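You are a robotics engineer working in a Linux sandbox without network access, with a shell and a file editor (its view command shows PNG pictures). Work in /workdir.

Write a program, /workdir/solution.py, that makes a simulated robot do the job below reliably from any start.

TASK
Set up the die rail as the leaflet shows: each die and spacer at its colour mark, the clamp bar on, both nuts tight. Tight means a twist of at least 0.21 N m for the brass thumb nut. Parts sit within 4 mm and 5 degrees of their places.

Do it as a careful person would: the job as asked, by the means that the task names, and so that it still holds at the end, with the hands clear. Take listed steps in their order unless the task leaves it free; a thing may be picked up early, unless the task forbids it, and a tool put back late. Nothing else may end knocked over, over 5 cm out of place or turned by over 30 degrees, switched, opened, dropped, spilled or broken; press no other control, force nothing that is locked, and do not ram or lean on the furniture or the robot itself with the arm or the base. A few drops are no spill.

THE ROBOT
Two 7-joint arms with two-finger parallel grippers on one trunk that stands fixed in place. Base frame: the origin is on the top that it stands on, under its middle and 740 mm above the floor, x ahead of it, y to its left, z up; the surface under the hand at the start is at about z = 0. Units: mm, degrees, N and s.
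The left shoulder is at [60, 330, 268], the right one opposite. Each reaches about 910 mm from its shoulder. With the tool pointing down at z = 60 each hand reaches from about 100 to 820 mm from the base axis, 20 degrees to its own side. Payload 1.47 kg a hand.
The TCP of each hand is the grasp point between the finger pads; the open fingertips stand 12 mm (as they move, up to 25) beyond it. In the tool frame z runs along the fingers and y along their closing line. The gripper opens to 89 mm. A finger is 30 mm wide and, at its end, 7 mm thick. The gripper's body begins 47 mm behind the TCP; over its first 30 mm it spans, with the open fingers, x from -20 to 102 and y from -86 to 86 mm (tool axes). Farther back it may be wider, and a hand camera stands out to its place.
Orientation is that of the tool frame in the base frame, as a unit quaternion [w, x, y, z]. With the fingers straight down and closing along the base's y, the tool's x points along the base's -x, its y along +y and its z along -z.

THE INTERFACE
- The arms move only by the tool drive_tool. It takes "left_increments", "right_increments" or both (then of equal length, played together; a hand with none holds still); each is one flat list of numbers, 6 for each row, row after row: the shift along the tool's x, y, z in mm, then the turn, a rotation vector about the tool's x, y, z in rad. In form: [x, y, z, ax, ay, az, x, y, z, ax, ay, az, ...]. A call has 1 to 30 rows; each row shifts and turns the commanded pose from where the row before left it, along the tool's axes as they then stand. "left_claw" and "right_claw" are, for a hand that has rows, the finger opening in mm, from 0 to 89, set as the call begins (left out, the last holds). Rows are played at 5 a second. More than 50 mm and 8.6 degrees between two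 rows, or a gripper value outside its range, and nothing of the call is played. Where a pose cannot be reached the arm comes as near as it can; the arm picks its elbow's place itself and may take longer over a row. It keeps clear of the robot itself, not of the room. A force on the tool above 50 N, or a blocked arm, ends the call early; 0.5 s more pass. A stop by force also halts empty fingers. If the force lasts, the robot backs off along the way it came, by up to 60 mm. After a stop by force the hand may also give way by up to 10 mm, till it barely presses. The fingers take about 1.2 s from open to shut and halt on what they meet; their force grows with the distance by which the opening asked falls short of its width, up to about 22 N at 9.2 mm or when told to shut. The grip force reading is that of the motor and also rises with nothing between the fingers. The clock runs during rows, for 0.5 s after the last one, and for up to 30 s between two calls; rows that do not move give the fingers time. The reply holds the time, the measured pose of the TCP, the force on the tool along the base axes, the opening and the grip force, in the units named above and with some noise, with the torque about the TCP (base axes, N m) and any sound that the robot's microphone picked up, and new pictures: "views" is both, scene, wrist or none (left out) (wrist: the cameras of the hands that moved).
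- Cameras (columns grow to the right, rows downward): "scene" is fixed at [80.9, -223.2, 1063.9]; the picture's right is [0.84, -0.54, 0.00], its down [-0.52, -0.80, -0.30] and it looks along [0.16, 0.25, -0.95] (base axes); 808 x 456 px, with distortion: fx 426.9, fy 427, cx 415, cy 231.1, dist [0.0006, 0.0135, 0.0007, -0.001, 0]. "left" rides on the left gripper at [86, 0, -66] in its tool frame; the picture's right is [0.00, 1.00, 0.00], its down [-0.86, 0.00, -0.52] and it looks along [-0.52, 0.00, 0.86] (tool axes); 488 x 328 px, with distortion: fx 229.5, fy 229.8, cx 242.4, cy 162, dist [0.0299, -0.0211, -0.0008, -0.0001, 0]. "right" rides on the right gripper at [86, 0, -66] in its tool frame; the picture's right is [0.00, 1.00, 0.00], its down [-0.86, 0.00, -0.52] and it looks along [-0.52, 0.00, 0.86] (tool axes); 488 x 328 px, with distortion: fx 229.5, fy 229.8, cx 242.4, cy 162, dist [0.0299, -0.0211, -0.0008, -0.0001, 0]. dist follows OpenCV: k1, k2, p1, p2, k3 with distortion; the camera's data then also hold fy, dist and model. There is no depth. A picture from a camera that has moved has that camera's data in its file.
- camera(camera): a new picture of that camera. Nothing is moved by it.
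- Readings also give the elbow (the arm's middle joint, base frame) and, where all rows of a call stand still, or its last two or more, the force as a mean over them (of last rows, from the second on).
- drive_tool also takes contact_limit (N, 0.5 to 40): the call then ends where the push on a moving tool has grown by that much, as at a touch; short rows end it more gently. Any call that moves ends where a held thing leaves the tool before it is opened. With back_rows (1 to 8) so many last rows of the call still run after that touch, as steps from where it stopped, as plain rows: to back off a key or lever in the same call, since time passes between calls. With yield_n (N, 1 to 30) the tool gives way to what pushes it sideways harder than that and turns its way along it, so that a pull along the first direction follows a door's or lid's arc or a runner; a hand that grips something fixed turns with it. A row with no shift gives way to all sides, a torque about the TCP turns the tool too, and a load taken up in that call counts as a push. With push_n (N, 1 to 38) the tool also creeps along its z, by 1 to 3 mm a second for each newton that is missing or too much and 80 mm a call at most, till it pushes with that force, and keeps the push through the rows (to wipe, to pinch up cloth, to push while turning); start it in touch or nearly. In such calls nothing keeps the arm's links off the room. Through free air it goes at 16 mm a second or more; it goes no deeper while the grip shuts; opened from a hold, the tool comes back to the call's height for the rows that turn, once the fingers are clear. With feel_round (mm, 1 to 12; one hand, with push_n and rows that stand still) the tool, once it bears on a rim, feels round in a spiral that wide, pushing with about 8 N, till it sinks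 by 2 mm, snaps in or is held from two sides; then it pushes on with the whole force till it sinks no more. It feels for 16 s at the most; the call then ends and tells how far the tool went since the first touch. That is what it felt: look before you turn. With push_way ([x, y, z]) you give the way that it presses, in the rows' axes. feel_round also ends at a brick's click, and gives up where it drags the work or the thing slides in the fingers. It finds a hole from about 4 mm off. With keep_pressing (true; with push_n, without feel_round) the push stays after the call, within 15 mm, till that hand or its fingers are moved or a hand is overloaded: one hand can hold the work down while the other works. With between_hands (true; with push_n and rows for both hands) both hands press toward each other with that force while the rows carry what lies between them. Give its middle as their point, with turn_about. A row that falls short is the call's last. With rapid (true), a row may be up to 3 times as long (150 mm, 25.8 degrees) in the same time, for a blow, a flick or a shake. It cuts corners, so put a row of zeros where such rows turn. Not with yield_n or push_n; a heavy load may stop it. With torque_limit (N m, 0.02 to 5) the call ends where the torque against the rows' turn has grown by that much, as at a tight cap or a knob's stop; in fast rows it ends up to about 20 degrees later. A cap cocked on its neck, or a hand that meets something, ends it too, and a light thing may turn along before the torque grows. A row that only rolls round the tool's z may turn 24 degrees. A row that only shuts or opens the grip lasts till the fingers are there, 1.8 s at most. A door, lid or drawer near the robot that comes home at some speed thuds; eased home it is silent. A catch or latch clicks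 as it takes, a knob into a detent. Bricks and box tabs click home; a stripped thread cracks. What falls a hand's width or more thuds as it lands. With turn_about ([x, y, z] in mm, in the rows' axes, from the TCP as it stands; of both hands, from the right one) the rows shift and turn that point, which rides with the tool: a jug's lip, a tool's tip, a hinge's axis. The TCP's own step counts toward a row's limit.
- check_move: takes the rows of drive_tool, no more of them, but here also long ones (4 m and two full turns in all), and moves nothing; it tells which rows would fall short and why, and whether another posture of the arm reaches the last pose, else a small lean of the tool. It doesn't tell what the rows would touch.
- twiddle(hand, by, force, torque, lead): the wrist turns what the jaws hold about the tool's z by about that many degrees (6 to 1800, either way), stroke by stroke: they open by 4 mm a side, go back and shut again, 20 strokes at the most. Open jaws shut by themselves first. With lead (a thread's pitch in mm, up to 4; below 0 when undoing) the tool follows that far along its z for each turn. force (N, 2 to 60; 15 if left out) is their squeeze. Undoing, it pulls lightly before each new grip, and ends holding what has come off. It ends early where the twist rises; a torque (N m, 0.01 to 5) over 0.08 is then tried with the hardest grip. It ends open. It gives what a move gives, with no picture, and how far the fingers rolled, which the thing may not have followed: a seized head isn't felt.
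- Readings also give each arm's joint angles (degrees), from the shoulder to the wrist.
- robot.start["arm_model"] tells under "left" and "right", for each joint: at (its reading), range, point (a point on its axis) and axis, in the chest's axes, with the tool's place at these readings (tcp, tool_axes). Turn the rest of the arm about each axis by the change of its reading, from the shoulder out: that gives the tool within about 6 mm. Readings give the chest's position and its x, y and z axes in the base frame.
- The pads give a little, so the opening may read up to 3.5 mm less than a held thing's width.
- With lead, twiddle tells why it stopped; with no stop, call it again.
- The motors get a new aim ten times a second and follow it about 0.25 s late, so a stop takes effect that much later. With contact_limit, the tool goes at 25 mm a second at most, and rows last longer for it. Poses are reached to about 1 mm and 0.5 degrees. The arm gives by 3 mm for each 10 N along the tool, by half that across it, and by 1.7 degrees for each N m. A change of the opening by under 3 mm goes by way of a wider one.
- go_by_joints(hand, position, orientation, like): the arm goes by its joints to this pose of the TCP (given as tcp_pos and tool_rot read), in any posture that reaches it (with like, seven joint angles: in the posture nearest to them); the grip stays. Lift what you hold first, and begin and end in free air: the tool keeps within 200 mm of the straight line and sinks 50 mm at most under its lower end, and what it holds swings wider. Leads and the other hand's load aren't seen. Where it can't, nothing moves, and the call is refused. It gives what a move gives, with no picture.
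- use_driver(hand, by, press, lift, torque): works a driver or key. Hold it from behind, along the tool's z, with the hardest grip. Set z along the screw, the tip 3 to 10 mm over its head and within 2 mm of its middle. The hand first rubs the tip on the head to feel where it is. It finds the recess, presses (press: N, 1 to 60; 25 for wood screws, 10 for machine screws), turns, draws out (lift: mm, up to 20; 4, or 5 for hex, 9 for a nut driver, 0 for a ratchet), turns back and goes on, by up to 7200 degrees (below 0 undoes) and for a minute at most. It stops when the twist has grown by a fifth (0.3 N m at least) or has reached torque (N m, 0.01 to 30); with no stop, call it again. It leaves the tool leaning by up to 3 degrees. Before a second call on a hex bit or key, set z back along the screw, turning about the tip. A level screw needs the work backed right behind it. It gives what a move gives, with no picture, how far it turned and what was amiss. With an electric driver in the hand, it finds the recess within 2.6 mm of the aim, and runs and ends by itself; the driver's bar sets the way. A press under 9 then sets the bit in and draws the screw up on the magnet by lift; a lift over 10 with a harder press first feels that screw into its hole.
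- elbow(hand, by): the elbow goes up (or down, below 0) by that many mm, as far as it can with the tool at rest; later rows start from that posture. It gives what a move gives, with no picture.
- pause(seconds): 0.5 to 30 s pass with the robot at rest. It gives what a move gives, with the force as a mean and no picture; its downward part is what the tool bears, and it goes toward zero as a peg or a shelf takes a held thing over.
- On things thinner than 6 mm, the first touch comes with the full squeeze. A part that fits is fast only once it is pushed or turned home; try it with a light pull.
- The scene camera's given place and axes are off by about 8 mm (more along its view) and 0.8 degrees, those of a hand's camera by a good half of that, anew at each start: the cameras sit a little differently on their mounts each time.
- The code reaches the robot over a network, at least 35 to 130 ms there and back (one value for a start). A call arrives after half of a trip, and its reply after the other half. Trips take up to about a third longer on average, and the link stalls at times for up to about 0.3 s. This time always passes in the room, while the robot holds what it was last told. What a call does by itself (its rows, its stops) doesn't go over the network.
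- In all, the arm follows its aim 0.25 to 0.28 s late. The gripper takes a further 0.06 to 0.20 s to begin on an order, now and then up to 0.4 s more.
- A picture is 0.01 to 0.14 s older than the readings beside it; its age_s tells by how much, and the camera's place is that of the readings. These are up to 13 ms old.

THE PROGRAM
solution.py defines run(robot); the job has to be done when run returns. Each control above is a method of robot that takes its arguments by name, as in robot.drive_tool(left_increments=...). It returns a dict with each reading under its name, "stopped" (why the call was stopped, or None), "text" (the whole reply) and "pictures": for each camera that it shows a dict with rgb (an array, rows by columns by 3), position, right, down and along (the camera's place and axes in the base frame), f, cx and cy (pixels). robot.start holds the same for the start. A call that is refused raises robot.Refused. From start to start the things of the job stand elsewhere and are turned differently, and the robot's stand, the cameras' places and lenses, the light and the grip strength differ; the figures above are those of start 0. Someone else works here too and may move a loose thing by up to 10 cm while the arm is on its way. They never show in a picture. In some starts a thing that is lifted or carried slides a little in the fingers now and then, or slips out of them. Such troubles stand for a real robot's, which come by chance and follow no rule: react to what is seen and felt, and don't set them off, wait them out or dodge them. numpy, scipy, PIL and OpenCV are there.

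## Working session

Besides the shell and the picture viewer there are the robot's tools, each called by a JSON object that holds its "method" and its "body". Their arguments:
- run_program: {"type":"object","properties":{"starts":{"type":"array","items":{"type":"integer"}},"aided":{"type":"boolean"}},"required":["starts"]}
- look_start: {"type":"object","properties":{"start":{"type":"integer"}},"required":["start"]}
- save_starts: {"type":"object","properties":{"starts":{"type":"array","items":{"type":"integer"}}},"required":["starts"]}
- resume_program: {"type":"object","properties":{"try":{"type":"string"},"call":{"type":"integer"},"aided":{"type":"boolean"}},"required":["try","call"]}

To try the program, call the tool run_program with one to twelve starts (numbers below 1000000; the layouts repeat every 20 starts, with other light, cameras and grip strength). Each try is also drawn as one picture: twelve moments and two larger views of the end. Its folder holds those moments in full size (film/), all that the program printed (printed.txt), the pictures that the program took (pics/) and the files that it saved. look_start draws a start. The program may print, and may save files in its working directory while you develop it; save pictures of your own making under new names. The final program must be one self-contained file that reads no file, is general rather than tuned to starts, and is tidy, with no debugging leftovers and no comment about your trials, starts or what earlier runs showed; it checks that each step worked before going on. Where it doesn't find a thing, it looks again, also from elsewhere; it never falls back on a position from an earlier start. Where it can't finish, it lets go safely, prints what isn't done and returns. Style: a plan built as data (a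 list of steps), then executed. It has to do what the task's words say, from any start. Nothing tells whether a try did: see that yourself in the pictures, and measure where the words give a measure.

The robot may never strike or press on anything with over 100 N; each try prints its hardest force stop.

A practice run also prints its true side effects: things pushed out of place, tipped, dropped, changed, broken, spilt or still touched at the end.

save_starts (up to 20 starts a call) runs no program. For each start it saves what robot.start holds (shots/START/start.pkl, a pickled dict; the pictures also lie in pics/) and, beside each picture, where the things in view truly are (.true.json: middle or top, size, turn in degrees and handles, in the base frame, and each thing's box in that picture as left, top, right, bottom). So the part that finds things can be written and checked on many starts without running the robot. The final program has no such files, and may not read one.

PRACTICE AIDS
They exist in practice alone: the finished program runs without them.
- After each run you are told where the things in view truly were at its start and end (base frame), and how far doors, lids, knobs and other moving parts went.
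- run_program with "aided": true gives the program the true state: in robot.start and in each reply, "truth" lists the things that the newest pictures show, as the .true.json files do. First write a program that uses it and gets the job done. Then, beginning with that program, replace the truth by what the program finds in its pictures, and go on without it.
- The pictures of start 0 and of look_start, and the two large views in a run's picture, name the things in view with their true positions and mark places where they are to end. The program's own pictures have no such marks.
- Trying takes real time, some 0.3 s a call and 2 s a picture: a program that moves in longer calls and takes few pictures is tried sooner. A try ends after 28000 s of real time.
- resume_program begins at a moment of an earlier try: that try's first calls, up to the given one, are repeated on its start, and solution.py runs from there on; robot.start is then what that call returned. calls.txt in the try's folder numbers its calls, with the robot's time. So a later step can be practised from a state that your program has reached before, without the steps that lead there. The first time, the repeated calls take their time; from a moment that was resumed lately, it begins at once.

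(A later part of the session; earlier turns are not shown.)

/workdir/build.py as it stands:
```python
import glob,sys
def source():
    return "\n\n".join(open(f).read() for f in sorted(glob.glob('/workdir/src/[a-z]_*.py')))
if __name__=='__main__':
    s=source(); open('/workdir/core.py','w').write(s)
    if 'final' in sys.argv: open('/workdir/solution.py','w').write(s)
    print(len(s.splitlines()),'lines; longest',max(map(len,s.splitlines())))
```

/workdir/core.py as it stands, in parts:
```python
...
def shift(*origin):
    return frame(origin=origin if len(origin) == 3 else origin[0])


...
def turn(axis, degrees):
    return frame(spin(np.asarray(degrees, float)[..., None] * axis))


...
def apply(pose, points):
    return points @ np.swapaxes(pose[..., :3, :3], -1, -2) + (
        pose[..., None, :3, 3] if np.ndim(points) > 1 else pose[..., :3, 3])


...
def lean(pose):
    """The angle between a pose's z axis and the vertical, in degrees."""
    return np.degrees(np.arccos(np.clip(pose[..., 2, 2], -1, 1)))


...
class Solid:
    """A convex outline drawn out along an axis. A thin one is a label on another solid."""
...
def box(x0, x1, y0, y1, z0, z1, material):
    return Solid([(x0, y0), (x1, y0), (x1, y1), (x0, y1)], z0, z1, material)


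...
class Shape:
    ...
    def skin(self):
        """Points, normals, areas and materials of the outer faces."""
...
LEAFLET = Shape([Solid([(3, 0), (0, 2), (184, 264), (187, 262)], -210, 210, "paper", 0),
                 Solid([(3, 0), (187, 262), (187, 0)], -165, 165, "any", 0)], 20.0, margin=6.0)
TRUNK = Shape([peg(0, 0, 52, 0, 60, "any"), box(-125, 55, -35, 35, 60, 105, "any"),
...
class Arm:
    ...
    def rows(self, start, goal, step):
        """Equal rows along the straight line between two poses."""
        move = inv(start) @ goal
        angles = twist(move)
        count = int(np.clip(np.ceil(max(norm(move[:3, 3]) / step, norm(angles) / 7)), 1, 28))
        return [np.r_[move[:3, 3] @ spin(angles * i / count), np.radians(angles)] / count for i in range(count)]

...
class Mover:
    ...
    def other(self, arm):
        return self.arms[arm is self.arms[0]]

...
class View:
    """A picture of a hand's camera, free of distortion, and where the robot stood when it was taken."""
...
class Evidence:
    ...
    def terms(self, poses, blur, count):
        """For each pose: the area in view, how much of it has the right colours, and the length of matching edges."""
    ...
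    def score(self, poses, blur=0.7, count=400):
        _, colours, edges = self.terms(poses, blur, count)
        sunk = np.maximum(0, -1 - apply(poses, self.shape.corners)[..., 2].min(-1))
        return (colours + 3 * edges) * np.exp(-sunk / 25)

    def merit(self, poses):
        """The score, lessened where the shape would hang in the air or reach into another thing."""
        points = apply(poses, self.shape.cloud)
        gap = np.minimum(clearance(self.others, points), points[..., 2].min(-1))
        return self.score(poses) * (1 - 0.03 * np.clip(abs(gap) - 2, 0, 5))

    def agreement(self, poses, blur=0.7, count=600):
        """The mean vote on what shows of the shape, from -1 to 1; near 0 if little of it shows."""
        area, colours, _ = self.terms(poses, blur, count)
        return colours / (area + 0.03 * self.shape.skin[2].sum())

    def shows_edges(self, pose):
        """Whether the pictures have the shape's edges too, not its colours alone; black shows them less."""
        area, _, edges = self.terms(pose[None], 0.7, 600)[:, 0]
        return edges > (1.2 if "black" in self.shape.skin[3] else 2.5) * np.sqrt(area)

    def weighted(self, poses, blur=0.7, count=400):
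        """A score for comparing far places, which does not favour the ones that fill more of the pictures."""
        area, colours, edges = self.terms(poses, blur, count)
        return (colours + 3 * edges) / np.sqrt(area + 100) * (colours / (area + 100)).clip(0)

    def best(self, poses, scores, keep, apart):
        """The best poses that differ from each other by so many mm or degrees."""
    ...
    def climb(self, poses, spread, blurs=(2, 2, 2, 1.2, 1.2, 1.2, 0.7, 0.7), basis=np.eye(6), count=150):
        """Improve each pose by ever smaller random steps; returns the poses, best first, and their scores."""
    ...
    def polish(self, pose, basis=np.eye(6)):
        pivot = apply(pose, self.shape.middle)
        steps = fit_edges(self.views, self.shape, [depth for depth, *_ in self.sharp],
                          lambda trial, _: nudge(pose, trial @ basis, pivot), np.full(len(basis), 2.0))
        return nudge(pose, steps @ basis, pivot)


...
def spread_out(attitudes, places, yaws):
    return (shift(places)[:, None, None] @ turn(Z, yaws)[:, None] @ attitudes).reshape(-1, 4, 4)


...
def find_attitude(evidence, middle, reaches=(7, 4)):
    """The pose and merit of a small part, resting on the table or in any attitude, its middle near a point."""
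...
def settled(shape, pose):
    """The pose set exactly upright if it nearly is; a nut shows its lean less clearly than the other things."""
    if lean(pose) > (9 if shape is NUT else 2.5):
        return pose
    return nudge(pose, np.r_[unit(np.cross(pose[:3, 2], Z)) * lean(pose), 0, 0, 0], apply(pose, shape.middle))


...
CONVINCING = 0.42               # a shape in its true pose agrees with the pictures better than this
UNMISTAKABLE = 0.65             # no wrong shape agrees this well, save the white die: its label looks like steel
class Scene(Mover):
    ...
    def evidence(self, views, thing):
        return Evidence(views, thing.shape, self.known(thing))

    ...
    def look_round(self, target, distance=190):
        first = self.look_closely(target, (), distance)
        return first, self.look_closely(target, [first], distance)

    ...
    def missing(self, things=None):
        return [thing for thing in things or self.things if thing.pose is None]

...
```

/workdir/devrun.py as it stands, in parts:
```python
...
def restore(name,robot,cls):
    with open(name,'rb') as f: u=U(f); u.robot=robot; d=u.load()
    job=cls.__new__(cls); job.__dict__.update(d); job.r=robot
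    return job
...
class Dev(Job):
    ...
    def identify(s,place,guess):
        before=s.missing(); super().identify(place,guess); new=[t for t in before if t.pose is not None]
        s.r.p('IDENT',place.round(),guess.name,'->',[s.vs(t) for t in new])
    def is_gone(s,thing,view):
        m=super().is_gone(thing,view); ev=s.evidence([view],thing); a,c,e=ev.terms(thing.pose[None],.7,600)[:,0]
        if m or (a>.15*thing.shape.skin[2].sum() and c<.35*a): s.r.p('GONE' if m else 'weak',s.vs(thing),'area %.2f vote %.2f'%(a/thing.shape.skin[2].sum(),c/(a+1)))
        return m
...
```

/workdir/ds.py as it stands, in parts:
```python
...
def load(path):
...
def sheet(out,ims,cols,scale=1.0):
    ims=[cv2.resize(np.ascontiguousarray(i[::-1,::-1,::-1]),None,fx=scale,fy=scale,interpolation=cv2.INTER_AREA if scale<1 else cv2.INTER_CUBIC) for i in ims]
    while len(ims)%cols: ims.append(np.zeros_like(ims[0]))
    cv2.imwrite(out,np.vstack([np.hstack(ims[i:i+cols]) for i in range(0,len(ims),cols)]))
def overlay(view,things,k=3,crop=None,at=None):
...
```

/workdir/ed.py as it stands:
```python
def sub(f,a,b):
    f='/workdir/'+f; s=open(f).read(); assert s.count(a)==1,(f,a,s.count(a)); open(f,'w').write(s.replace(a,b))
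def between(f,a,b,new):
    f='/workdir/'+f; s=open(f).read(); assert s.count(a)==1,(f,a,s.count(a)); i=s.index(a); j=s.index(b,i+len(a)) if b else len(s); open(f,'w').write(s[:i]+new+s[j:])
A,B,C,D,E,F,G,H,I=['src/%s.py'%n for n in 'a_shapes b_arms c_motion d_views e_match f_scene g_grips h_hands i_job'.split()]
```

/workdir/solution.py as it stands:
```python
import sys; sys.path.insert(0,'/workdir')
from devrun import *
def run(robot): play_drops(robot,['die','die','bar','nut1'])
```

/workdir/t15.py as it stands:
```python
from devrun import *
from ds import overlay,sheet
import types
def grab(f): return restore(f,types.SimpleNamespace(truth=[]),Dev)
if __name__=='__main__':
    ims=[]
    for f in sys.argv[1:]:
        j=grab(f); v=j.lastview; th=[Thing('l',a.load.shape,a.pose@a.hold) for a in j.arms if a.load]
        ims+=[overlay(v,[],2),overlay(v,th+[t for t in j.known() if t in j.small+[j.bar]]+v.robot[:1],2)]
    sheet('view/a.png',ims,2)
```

```bash
cd /workdir && grep -n -B8 "IDENT \[ 281. -107" runs/035_start29/log.txt | cut -c1-150; cat > t33.py <<'E'
"""pictures taken by calls: t33.py RUN n1 n2 ..."""
import sys,re,rec,numpy as np
from ds import sheet
def pics(run):
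    calls=[c for c in rec.load(run+'/rec.pkl')[1:] if not isinstance(c[2],str)]
    nums=[int(l.split()[0]) for l in open(run+'/log.txt') if re.match(r'  \d+ t\d',l)]
    return dict(zip(nums,calls))
if __name__=='__main__':
    P=pics(sys.argv[1]); ims=[list(P[int(n)][2]['pictures'].values())[0]['rgb'] for n in sys.argv[2:]]
    sheet('view/a.png',[np.uint8(255*(np.array(i)/255.)**.8) for i in ims],2,1.7)
E
grep "views=wrist" runs/035_start29/log.txt | awk '$1>328 && $1<420{printf "%s ",$1}'; grep -n -B4 "IDENT \[621.  80" runs/035_start29/log.txt | cut -c1-100
```

```text
281-  347 t592 [0.1+1.4] go_by r position=[304.8, -144.3, 194.0] -> [305.3, -144.1, 194.1] F[0.3, -0.5, 0.4] w88.4 g0.1 0.0  
282-  348 t593 [0.0+1.7] drive r right=[0.0, 0.0, 0.0, 0.0, 0.0, 0.0] views=wrist -> [305.3, -144.2, 193.9] F[-0.1, 0.3, -0.5] w88.4 g0.0   
283-  349 t596 [0.1+2.7] go_by r position=[275.5, -253.8, 194.0] -> [275.7, -253.9, 193.9] F[0.7, -0.5, 0.1] w88.4 g0.2 0.0  
284-  350 t597 [0.0+1.5] drive r right=[0.0, 0.0, 0.0, 0.0, 0.0, 0.0] views=wrist -> [275.9, -253.8, 194.0] F[0.2, 0.2, 0.1] w88.4 g0.0   
285-  351 t600 [1.1+1.7] go_by r position=[280.8, -114.2, 184.1] -> [280.7, -115.0, 184.2] F[-0.2, -0.1, 0.3] w88.4 g0.1 3.0  
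286-  352 t602 [0.0+2.4] drive r right=[0.0, 0.0, 0.0, 0.0, 0.0, 0.0] views=wrist -> [281.0, -113.8, 183.9] F[0.0, 0.0, 0.2] w88.4 g0.1   
287-  353 t605 [0.1+2.4] go_by r position=[285.6, -102.6, 184.1] -> [285.5, -103.1, 184.2] F[1.0, -0.9, -1.4] w88.4 g0.1 1.0  
288-  354 t606 [0.0+1.6] drive r right=[0.0, 0.0, 0.0, 0.0, 0.0, 0.0] views=wrist -> [285.5, -103.1, 184.1] F[0.1, 0.2, 0.3] w88.4 g0.1   
289:IDENT [ 281. -107.   87.] green die -> []
337 340 344 346 348 350 352 354 356 359 361 363 366 368 370 372 375 377 379 381 384 388 390 393 396 399 404 410 413 416 419 335-  396 t704 [0.0+2.1] drive l left=[0.0, 0.0, 0.0, 0.0, 0.0, 0.0] views=wrist -> [620.7, 138.8, 1
336-  397 t705 [0.2+1.0] go_by l position=[603.0, 125.5, 227.4] -> [601.7, 126.2, 227.2] F[0.4, 0.8,
337-  398 t708 [0.0+1.7] go_by l position=[569.7, 109.2, 162.2] -> [570.1, 109.1, 162.2] F[0.8, -0.3
338-  399 t708 [0.0+1.6] drive l left=[0.0, 0.0, 0.0, 0.0, 0.0, 0.0] views=wrist -> [570.0, 109.2, 1
339:IDENT [621.  80.  30.] green die -> ['green die at [604.1  79.7  33.4] yaw 170.2 lean 34.9 | err
```

```bash
cd /workdir && python3 t33.py runs/035_start29 352 354 396 399
```

```text
(no output)
```

View /workdir/view/a.png

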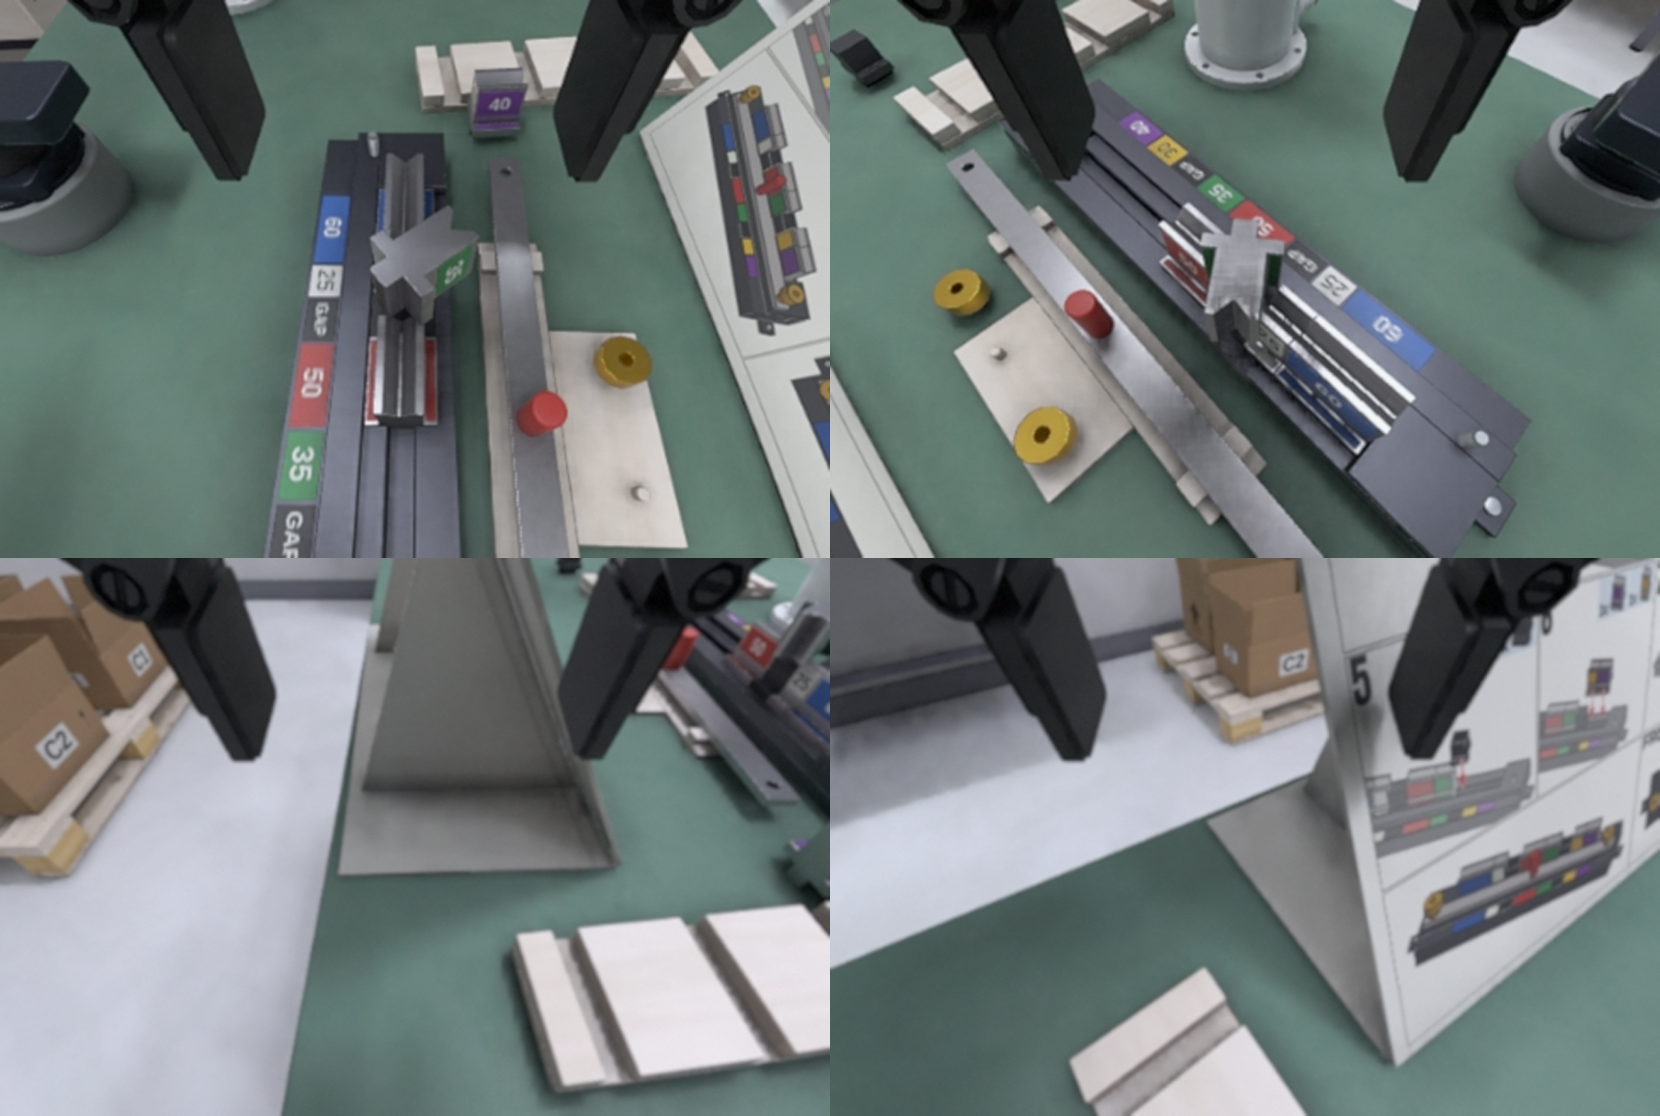

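```bash
cd /workdir && cat > replay.py <<'E'
from t15 import *
from t33 import pics
def view_at(job,P,n):
    r=P[n][2]; side=list(r['pictures'])[0]
    for a in job.arms: a.reading=r
    arm=job.arms[side=='right']; arm.picture=lambda:r['pictures'][side]
    v=View(arm,job.other(arm)); del arm.picture; return v
def all_views(job,P,a,b): return [view_at(job,P,n) for n in P if a<=n<=b and P[n][1].get('views')=='wrist']
def truth_at(P,n,name):
    for k in sorted(P,reverse=True):
        if k<=n:
            t=[t for t in P[k][2].get('truth') or [] if t['name'].startswith(name)]
            if t: return t
def plain(f): return restore(f,None,Job)
E
cat > t34.py <<'E'
from replay import *
run='runs/035_start29'; P=pics(run); job=plain(run+'/fail5_332.pkl')
g=[t for t in job.small if t.name=='green die'][0]
for a in job.arms: a.load=None
g.pose=None
views=[view_at(job,P,n) for n in (352,354)]
print(truth_at(P,354,'green'))
ev=job.evidence(views,g); t=time.time()
pose,m=find_attitude(ev,np.array([281,-107,87.])); print(apply(pose,g.shape.middle),lean(pose),m,ev.agreement(pose[None]),ev.terms(pose[None],.7,600).T,time.time()-t)
c=np.array(truth_at(P,354,'green')[0]['centre'])
poses=spread_out((turn(Y,90)@shift(-g.shape.middle))[None],c[None],np.arange(0,360,10)); poses=ev.best(poses,ev.score(poses,2),3,(30,25)); p2,s=ev.climb(poses,np.array([7,7,7,3,3,3])); print(apply(p2[0],g.shape.middle),lean(p2[0]),s,ev.merit(p2),ev.agreement(p2),ev.terms(p2[:1],.7,600).T)
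sheet('view/a.png',[overlay(v,[replace(g,pose=p)],4,200,c) for p in (pose,p2[0]) for v in views],2,.7)
E
export OMP_NUM_THREADS=1; python3 t34.py
```

```text
[{'name': 'green-marked die', 'centre': [286.0, -104.0, 84.0], 'size': [35.0, 40.0, 52.0], 'yaw': -144.0, 'tilt': 90, 'foot_top_z': [66.0, 101.0]}]
[ 285.93 -104.5    83.68] 89.77532601610068 2956.2752838134766 [0.25] [[4794.64 1265.81  563.49]] 1.1043498516082764
[ 286.02 -104.25   83.33] 89.19913469769222 [2932.09 1094.33 1091.71] [2932.09 1094.33 1091.71] [0.25 0.12 0.13] [[4785.73 1248.07  561.34]]
```

```bash
cd /workdir && cat > t35.py <<'E'
from replay import *
import re,multiprocessing as mp
def events(run):
    pk=sorted((int(f.split('_')[-1][:-4]),f) for f in glob.glob(run+'/ck*.pkl')+glob.glob(run+'/fail*.pkl')); shots=[]; out=[]
    for l in open(run+'/log.txt'):
        if 'views=wrist' in l: shots.append(int(l.split()[0]))
        m=re.match(r'IDENT \[(.*?)\] (.*?) ->',l)
        if m:
            prev=[f for n,f in pk if n<=shots[-1]]
            if prev and 'fail' in prev[-1]: out.append((prev[-1],shots[-2:],np.array(m[1].split(),float),m[2]))
    return out
def one(run):
    ev_=events(run); rows=[]
    if not ev_: return rows
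    P=pics(run)
    for f,ns,place,name in ev_:
        job=plain(f)
        for a in job.arms:
            if a.load: a.load.pose=None
            a.load=None
        c=[t for t in job.small if t.name==name and not t.fitted]; g=([t for t in c if t.pose is None] or sorted(c,key=lambda t:norm(t.middle-place)))[0]; g.pose=None
        views=[view_at(job,P,n) for n in ns]; ev=job.evidence(views,g); pose,m=find_attitude(ev,place)
        a,c,e=ev.terms(pose[None],.7,600)[:,0]; mid=apply(pose,g.shape.middle)
        key={'spacer':'gap','thumb nut':'brass'}.get(name,name.split()[0])
        tr=truth_at(P,ns[1],key) or []; err=min([norm(mid-t['centre']) for t in tr],default=999)
        rows.append((run[5:],ns[1],name,mid.round(),round(err,1),round(lean(pose)),round(a/g.shape.skin[2].sum(),2),round(ev.agreement(pose[None])[0],2),round(e/np.sqrt(a+1),1)))
    return rows
if __name__=='__main__':
    R=sum(mp.Pool(2).map(one,sorted(glob.glob('runs/03[0-9]_start*')),1),[])
    for r in sorted(R,key=lambda r:(r[4]>5,r[7])): print(*r)
E
export OMP_NUM_THREADS=1 OPENBLAS_NUM_THREADS=1; python3 - <<'E'
from ed import *
sub(A,'''Solid([(3, 0), (187, 262), (187, 0)], -165, 165, "any", 0)], 20.0, margin=6.0)''','''Solid([(3, 0), (187, 262), (187, 0)], -165, 165, "any", 0), box(-210, 210, 6, 187, 0, 3, "any")],
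                20.0, margin=6.0)''')
E
python3 build.py; time python3 t35.py
```

```text
1805 lines; longest 120multiprocessing.pool.RemoteTraceback: 
"""
Traceback (most recent call last):
  File "/workdir/t35.py", line 13, in one
    ev_=events(run); rows=[]
  File "/workdir/t35.py", line 5, in events
    for l in open(run+'/log.txt'):
             ~~~~^^^^^^^^^^^^^^^^
FileNotFoundError: [Errno 2] No such file or directory: 'runs/031_start14/log.txt'
"""

The above exception was the direct cause of the following exception:

Traceback (most recent call last):
  File "/workdir/t35.py", line 29, in <module>
    R=sum(mp.Pool(2).map(one,sorted(glob.glob('runs/03[0-9]_start*')),1),[])
          ~~~~~~~~~~~~~~^^^^^^^^^^^^^^^^^^^^^^^^^^^^^^^^^^^^^^^^^^^^^^^^
FileNotFoundError: [Errno 2] No such file or directory: 'runs/031_start14/log.txt'

real	0m51.718s
user	1m28.971s
sys	0m2.676s
```

```bash
cd /workdir && export OMP_NUM_THREADS=1 OPENBLAS_NUM_THREADS=1; sed -i "s/03\[0-9\]_start/03[03-9]_start/" t35.py; time python3 t35.py | cut -c1-90
```

```text
035_start29 354 green die [ 286. -104.   84.] 0.6 90 0.5 0.25 8.1
035_start29 694 green die [ 285. -104.   84.] 0.7 90 0.56 0.29 7.4
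035_start22 301 yellow die [68. 17. 18.] 0.5 103 0.63 0.47 7.0
035_start22 313 yellow die [68. 17. 19.] 0.6 102 0.64 0.47 7.2
035_start22 325 yellow die [68. 17. 18.] 0.3 102 0.63 0.47 7.2
035_start22 349 yellow die [68. 17. 18.] 0.4 102 0.63 0.47 7.3
035_start22 361 yellow die [68. 17. 18.] 0.5 103 0.63 0.47 7.2
035_start22 337 yellow die [68. 17. 18.] 0.3 102 0.63 0.48 7.3
035_start38 330 spacer [345. 279.  51.] 0.8 2 1.26 0.49 3.9
035_start32 406 yellow die [445. 597.  16.] 0.9 90 0.53 0.52 8.1
034_start3 281 yellow die [ 71. -35.  26.] 0.4 1 0.7 0.54 9.4
035_start22 289 yellow die [68. 18. 18.] 0.9 99 0.49 0.57 5.8
033_start19 338 green die [ 86. 199.  26.] 2.3 33 0.54 0.62 12.2
035_start21 259 red die [369.   8.  26.] 1.3 35 0.88 0.62 9.9
035_start33 679 thumb nut [ 299. -197.   58.] 0.7 3 0.66 0.64 6.8
035_start33 402 purple die [485.  90.  25.] 0.6 85 0.63 0.65 8.0
030_start9 557 thumb nut [ 417. -138.   18.] 1.3 2 0.62 0.67 6.6
035_start20 698 thumb nut [ 494. -134.   12.] 0.7 2 0.62 0.67 6.9
035_start21 765 thumb nut [ 422. -162.   15.] 0.6 91 0.49 0.67 5.0
035_start32 478 purple die [298. 336.  24.] 0.5 93 0.61 0.67 7.9
030_start13 443 thumb nut [462. -12.  17.] 0.6 1 0.63 0.69 6.2
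035_start21 183 spacer [448. 115.  27.] 1.2 178 1.34 0.69 4.6
035_start32 280 green die [ 547. -387.   26.] 2.1 33 0.65 0.69 7.4
035_start32 510 purple die [400. 560.  21.] 0.7 90 0.53 0.69 8.5
033_start5 531 yellow die [449. 500.  27.] 1.0 1 0.64 0.7 11.1
035_start21 736 thumb nut [482.  25.  19.] 1.8 2 0.65 0.7 6.1
035_start21 786 thumb nut [ 470. -431.   12.] 0.6 2 0.6 0.71 6.5
035_start20 444 purple die [383. 199.  19.] 1.4 102 0.84 0.72 8.2
035_start20 469 purple die [602. 340.  27.] 1.1 0 0.69 0.73 12.5
035_start33 422 purple die [460. 480.  21.] 0.8 90 0.53 0.73 9.3
035_start33 443 purple die [460. 480.  27.] 1.0 1 0.67 0.73 13.5
033_start7 451 yellow die [160. -60.  28.] 1.7 0 0.55 0.74 10.5
035_start38 245 white die [371. 224.  27.] 2.1 38 0.76 0.74 8.0
035_start20 296 red die [ 523. -286.   28.] 1.7 2 0.6 0.75 13.2
035_start24 409 yellow die [ 167. -145.   27.] 1.6 1 0.66 0.75 9.1
035_start32 367 yellow die [382. -65.  18.] 0.6 103 0.69 0.75 10.2
035_start24 226 red die [ 533. -511.   20.] 1.9 101 0.75 0.76 8.8
035_start32 533 purple die [520. 559.  28.] 1.7 0 0.66 0.76 12.0
035_start33 173 red die [ 443. -489.   25.] 1.0 33 0.76 0.76 10.8
035_start32 389 yellow die [422. 559.  27.] 1.5 1 0.71 0.77 10.2
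035_start32 427 yellow die [437. 587.  27.] 1.3 0 0.67 0.77 9.7
033_start5 145 white die [510. 460.  27.] 0.6 0 0.63 0.79 11.0
035_start21 280 red die [ 470. -429.   27.] 1.2 0 0.71 0.79 13.5
035_start24 248 red die [ 540. -599.   28.] 2.3 1 0.74 0.79 12.6
035_start38 148 blue die [ 175. -101.   27.] 1.0 1 0.75 0.79 14.3
035_start38 392 red die [ 548. -411.   27.] 1.4 1 0.67 0.79 12.4
033_start5 124 white die [600. 329.  13.] 0.6 89 0.56 0.82 8.1
035_start38 283 white die [381. 609.  25.] 1.6 35 0.73 0.83 8.9
035_start21 204 spacer [391. 570.  16.] 0.8 90 1.3 0.85 3.9
035_start38 266 white die [390. 601.  27.] 1.4 1 0.62 0.85 10.1
035_start20 259 spacer [560. 480.  21.] 0.8 1 1.34 0.86 4.1
035_start20 237 spacer [403. 202.  19.] 0.7 112 1.29 0.87 3.1
033_start19 413 spacer [ 429. -487.   15.] 0.5 90 1.17 0.88 4.4
033_start7 392 spacer [ 452. -487.   21.] 1.3 1 1.17 0.88 3.8
035_start22 217 spacer [ 428. -151.   20.] 1.1 35 1.22 0.88 3.2
033_start19 434 spacer [ 440. -490.   21.] 0.8 1 1.29 0.89 4.4
035_start29 359 green die [507. -67.  31.] 230.3 10 0.45 -0.07 5.4
035_start29 717 green die [551.  85.  43.] 328.1 22 0.6 -0.01 4.5
030_start19 309 green die [ 634. -187.   31.] 611.0 101 0.19 0.0 1.6
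035_start29 363 green die [ 314. -136.   21.] 75.8 147 0.36 -0.0 2.5
030_start19 314 green die [ 607. -192.   41.] 591.8 173 0.34 0.01 2.1
035_start29 457 green die [585.  80.  37.] 354.3 23 0.33 0.01 3.2
035_start29 681 green die [577.  82.  38.] 348.1 24 0.34 0.01 3.3
035_start29 399 green die [613.  81.  36.] 378.7 27 0.33 0.02 3.1
035_start29 619 green die [563.  92.  39.] 341.9 58 0.46 0.02 4.1
035_start29 741 green die [582.  81.  38.] 352.2 23 0.34 0.02 3.2
035_start29 550 green die [619.  81.  34.] 384.3 28 0.32 0.03 2.9
035_start29 723 green die [569.  73.  28.] 338.7 11 0.41 0.03 3.7
035_start29 753 green die [567.  91.  37.] 344.8 61 0.43 0.03 4.1
035_start29 526 green die [556.  85.  47.] 331.4 16 0.58 0.04 3.5
035_start29 562 green die [545.  72.  30.] 318.0 7 0.43 0.05 3.5
035_start29 513 green die [551.  79.  35.] 325.9 10 0.45 0.06 1.7
035_start29 601 green die [579.  71.  29.] 345.8 6 0.37 0.06 3.0
035_start29 393 green die [509.  61.  25.] 283.4 87 0.31 0.07 3.0
035_start29 419 green die [570.  83.  37.] 343.0 137 0.4 0.07 2.9
035_start29 587 green die [562.  87.  45.] 337.7 25 0.45 0.08 2.3
035_start29 388 green die [544.  68.  27.] 314.8 9 0.4 0.09 3.3
035_start29 464 green die [538.  79.  37.] 314.5 52 0.5 0.09 2.6
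035_start29 495 green die [543.  73.  30.] 316.4 23 0.43 0.09 3.2
035_start29 470 green die [568.  80.  32.] 341.0 130 0.37 0.1 2.1
035_start29 501 green die [558.  82.  33.] 333.4 141 0.39 0.1 2.7
035_start29 555 green die [575.  86.  37.] 348.8 141 0.28 0.1 2.3
035_start29 613 green die [586.  88.  40.] 358.8 133 0.29 0.1 2.0
035_start29 688 green die [542.  70.  28.] 314.4 7 0.4 0.1 3.2
035_start29 519 green die [595.  92.  47.] 367.2 135 0.28 0.11 2.1
035_start29 645 green die [578.  84.  34.] 351.2 142 0.28 0.11 2.2
035_start29 651 green die [583.  88.  38.] 356.7 134 0.28 0.11 1.8
035_start29 729 green die [557.  77.  34.] 329.3 2 0.41 0.12 1.4
035_start29 594 green die [559.  84.  36.] 334.8 131 0.28 0.16 2.5
035_start29 657 green die [560.  78.  40.] 331.4 19 0.56 0.18 2.5
035_start29 747 green die [561.  83.  36.] 336.2 71 0.54 0.19 2.8
real	0m52.170s
user	1m28.120s
sys	0m1.820s
```

```bash
cd /workdir && cat > e1.py <<'E'
from ed import *
between(E,'    def shows_edges(','    def weighted(','''    def conviction(self, pose):
        """The agreement in colours, counted more or less by how well the edges match; black shows them less."""
        area, _, edges = self.terms(pose[None], 0.7, 600)[:, 0]
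        fair = (1.8 if "black" in self.shape.skin[3] else 3.7) * np.sqrt(area + 1)
        return self.agreement(pose[None])[0] * np.clip(edges / fair, 0, 2)

''')
between(F,'    def identify(','    def is_gone(','''    def identify(self, place, guess):
        """Look closely at a place, and note which part lies there, if any: a missing one, or a die that was moved."""
        try:
            views = self.look_round(place)
        except Trouble:
            return
        candidates, matches = {}, []
        for thing in [guess] + self.missing(self.small) + [thing for thing in self.small if "die" in thing.name]:
            if not thing.fitted:
                candidates.setdefault(thing.shape, thing)
        for thing in candidates.values():
            evidence = self.evidence(views, thing)
            pose, merit = find_attitude(evidence, place)
            matches.append((merit, evidence.conviction(pose), thing, settled(thing.shape, evidence.polish(pose))))
            if evidence.agreement(pose[None])[0] > UNMISTAKABLE and "white" not in thing.shape.skin[3]:
                break
        _, conviction, thing, pose = max(matches, key=lambda match: match[0])
        if conviction > CONVINCING:
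            thing.pose, thing.views = pose, views

''')
E
python3 e1.py; python3 build.py; cat > t36.py <<'E'
from replay import *
CASES=[('runs/035_start38',0),('runs/035_start32',2),('runs/035_start24',0),('runs/035_start20',0),('runs/035_start33',0),('runs/035_start32',0),('runs/035_start21',2)]
def case(run,k):
    fs=sorted(glob.glob(run+'/fail9_*'),key=lambda f:int(f.split('_')[-1][:-4])); f=fs[k]; n=int(f.split('_')[-1][:-4])
    P=pics(run); job=plain(f)
    for a in job.arms: a.load=None
    job.bar.pose=None
    ns=[m for m in P if m>n and P[m][1].get('views')=='wrist'][:2]
    return job,[view_at(job,P,m) for m in ns],truth_at(P,ns[-1],'clamp')[0]
if __name__=='__main__':
    ims=[]
    for c in CASES:
        job,views,t=case(*c); print(c,t); ims+=[overlay(v,[],1) for v in views]
    sheet('view/a.png',ims,4)
E
export OMP_NUM_THREADS=1; python3 t36.py
```

```text
1808 lines; longest 120
('runs/035_start38', 0) {'name': 'clamp bar', 'centre': [457.0, 96.0, 18.0], 'size': [406.0, 24.0, 43.0], 'yaw': -97.0, 'tilt': 90, 'foot_top_z': [6.0, 30.0]}
('runs/035_start32', 2) {'name': 'clamp bar', 'centre': [414.0, 121.0, 16.0], 'size': [406.0, 24.0, 43.0], 'yaw': -93.0, 'tilt': 79, 'foot_top_z': [0.0, 32.0]}
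('runs/035_start24', 0) {'name': 'clamp bar', 'centre': [244.0, -107.0, 21.0], 'size': [406.0, 24.0, 43.0], 'yaw': -91.0, 'tilt': 139, 'foot_top_z': [-3.0, 45.0]}
('runs/035_start20', 0) {'name': 'clamp bar', 'centre': [299.0, -10.0, 54.0], 'size': [406.0, 24.0, 43.0], 'yaw': -90.0, 'tilt': 0, 'foot_top_z': [32.0, 75.0]}
('runs/035_start33', 0) {'name': 'clamp bar', 'centre': [172.0, -5.0, 22.0], 'size': [406.0, 24.0, 43.0], 'yaw': -95.0, 'tilt': 0, 'foot_top_z': [0.0, 43.0]}
('runs/035_start32', 0) {'name': 'clamp bar', 'centre': [452.0, 116.0, 31.0], 'size': [406.0, 24.0, 43.0], 'yaw': -72.0, 'tilt': 3, 'foot_top_z': [0.0, 62.0]}
('runs/035_start21', 2) {'name': 'clamp bar', 'centre': [432.0, 81.0, 32.0], 'size': [406.0, 24.0, 43.0], 'yaw': -70.0, 'tilt': 3, 'foot_top_z': [1.0, 63.0]}
```

View /workdir/view/a.png

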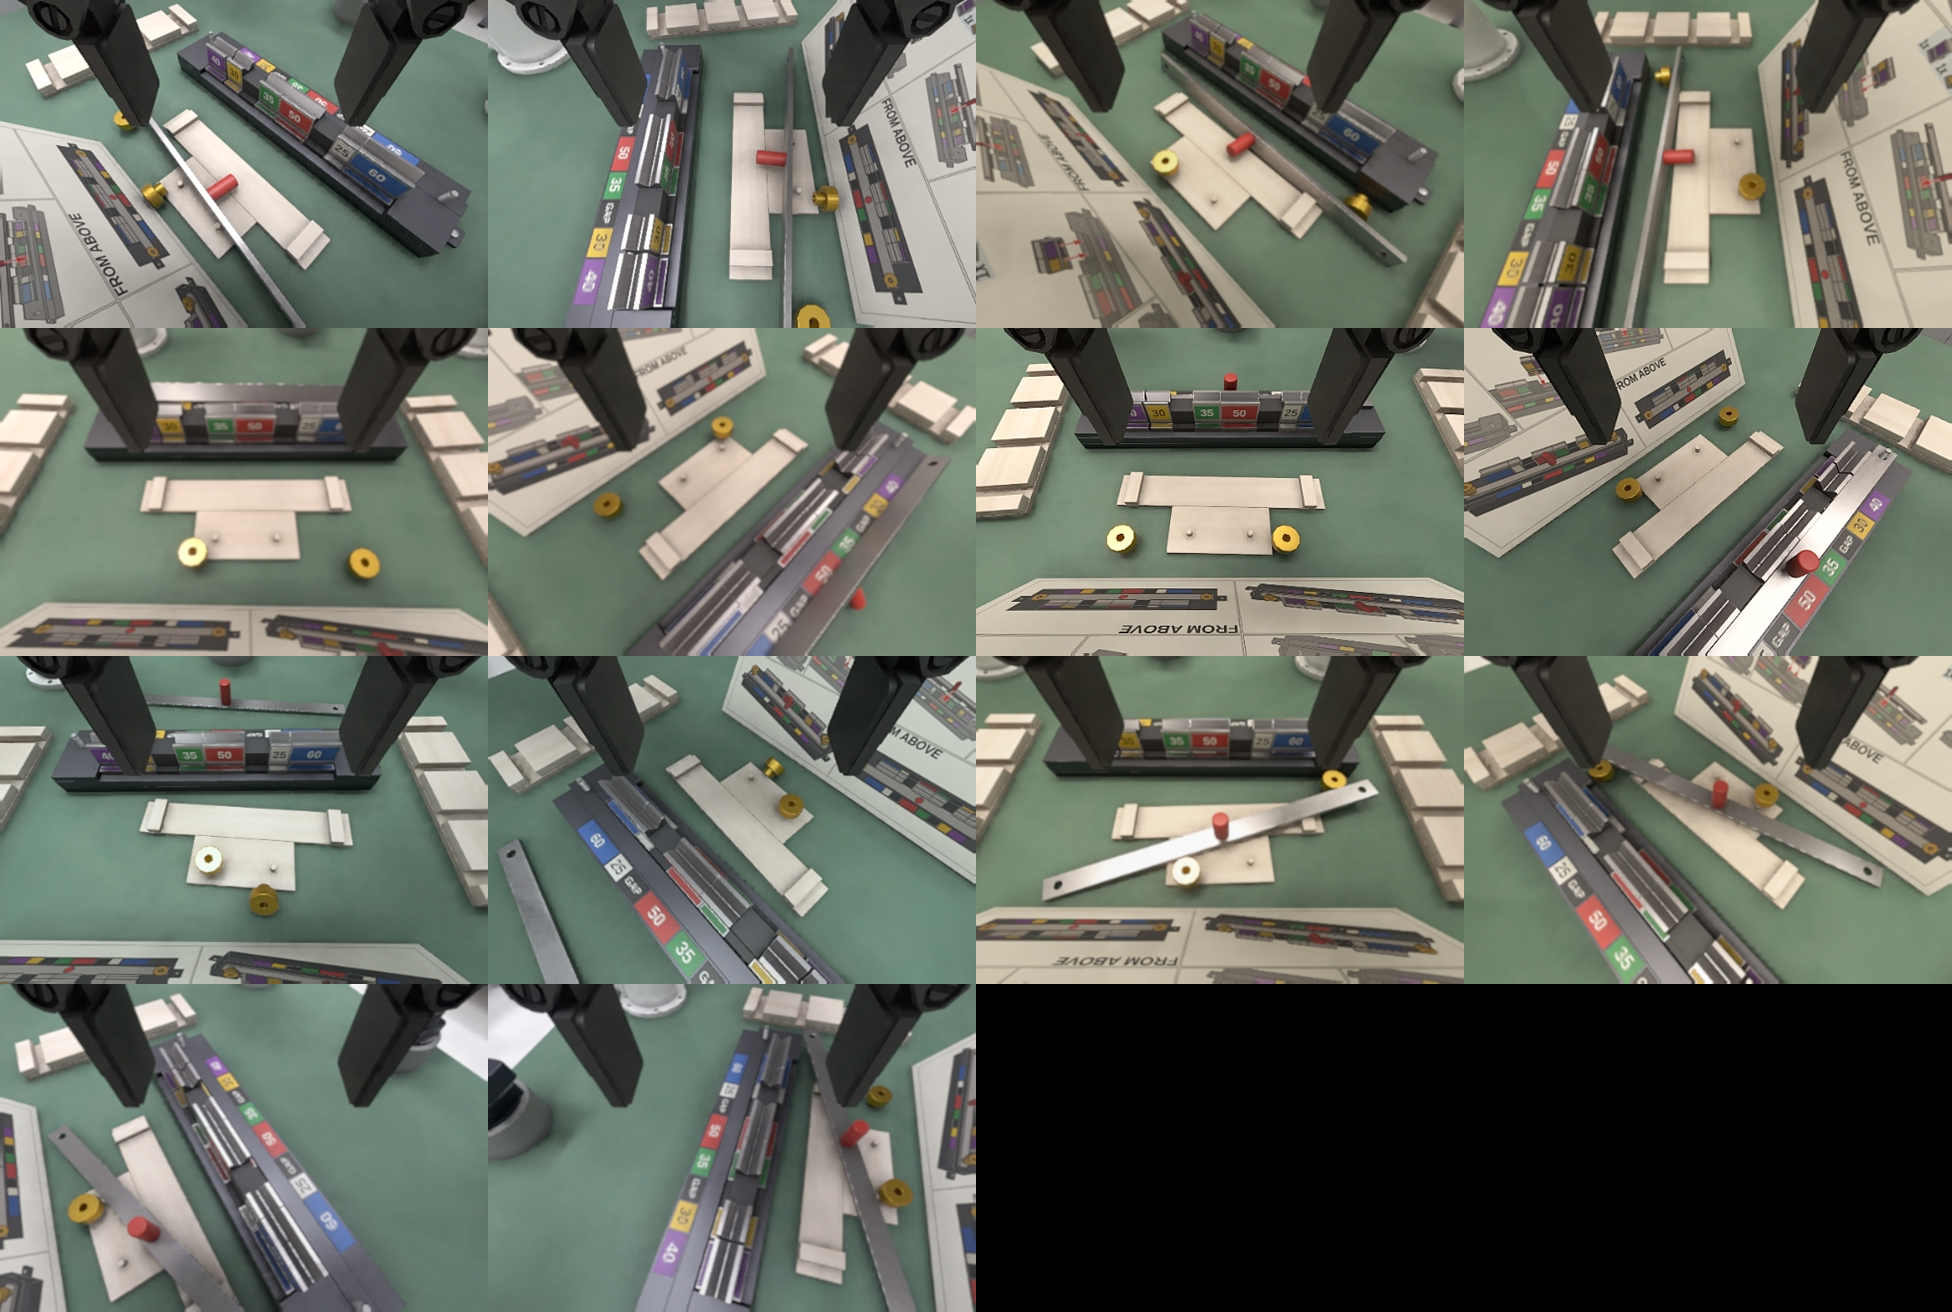

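```bash
cd /workdir; ls; wc -l src/*.py; cat build.py; grep -n shows_edges -r src *.py | head
```

```text
__pycache__
build.py
cal0.pkl
cal1.pkl
cal17.pkl
collect.py
core.py
dev.py
devrun.py
ds.py
e1.py
ed.py
fake.py
geo.py
kin.py
lay.py
mont.py
pics
probe.npy
rec.py
replay.py
runs
shots
show.sh
solution.py
src
start0
t1.py
t10.py
t11.py
t12.py
t13.py
t14.py
t15.py
t16.py
t17.py
t18.py
t19.py
t2.py
t20.py
t21.py
t22.py
t23.py
t24.py
t25.py
t26.py
t27.py
t28.py
t29.py
t3.py
t30.py
t31.py
t32.py
t33.py
t34.py
t35.py
t36.py
t4.py
t5.py
t6.py
t7.py
t8.py
t9.py
tmp
view
  320 src/a_shapes.py
  221 src/b_arms.py
  137 src/c_motion.py
  265 src/d_views.py
  180 src/e_match.py
  178 src/f_scene.py
  175 src/g_grips.py
  150 src/h_hands.py
  166 src/i_job.py
 1792 total
import glob,sys
def source():
    return "\n\n".join(open(f).read() for f in sorted(glob.glob('/workdir/src/[a-z]_*.py')))
if __name__=='__main__':
    s=source(); open('/workdir/core.py','w').write(s)
    if 'final' in sys.argv: open('/workdir/solution.py','w').write(s)
    print(len(s.splitlines()),'lines; longest',max(map(len,s.splitlines())))
e1.py:2:between(E,'    def shows_edges(','    def weighted(','''    def conviction(self, pose):
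```

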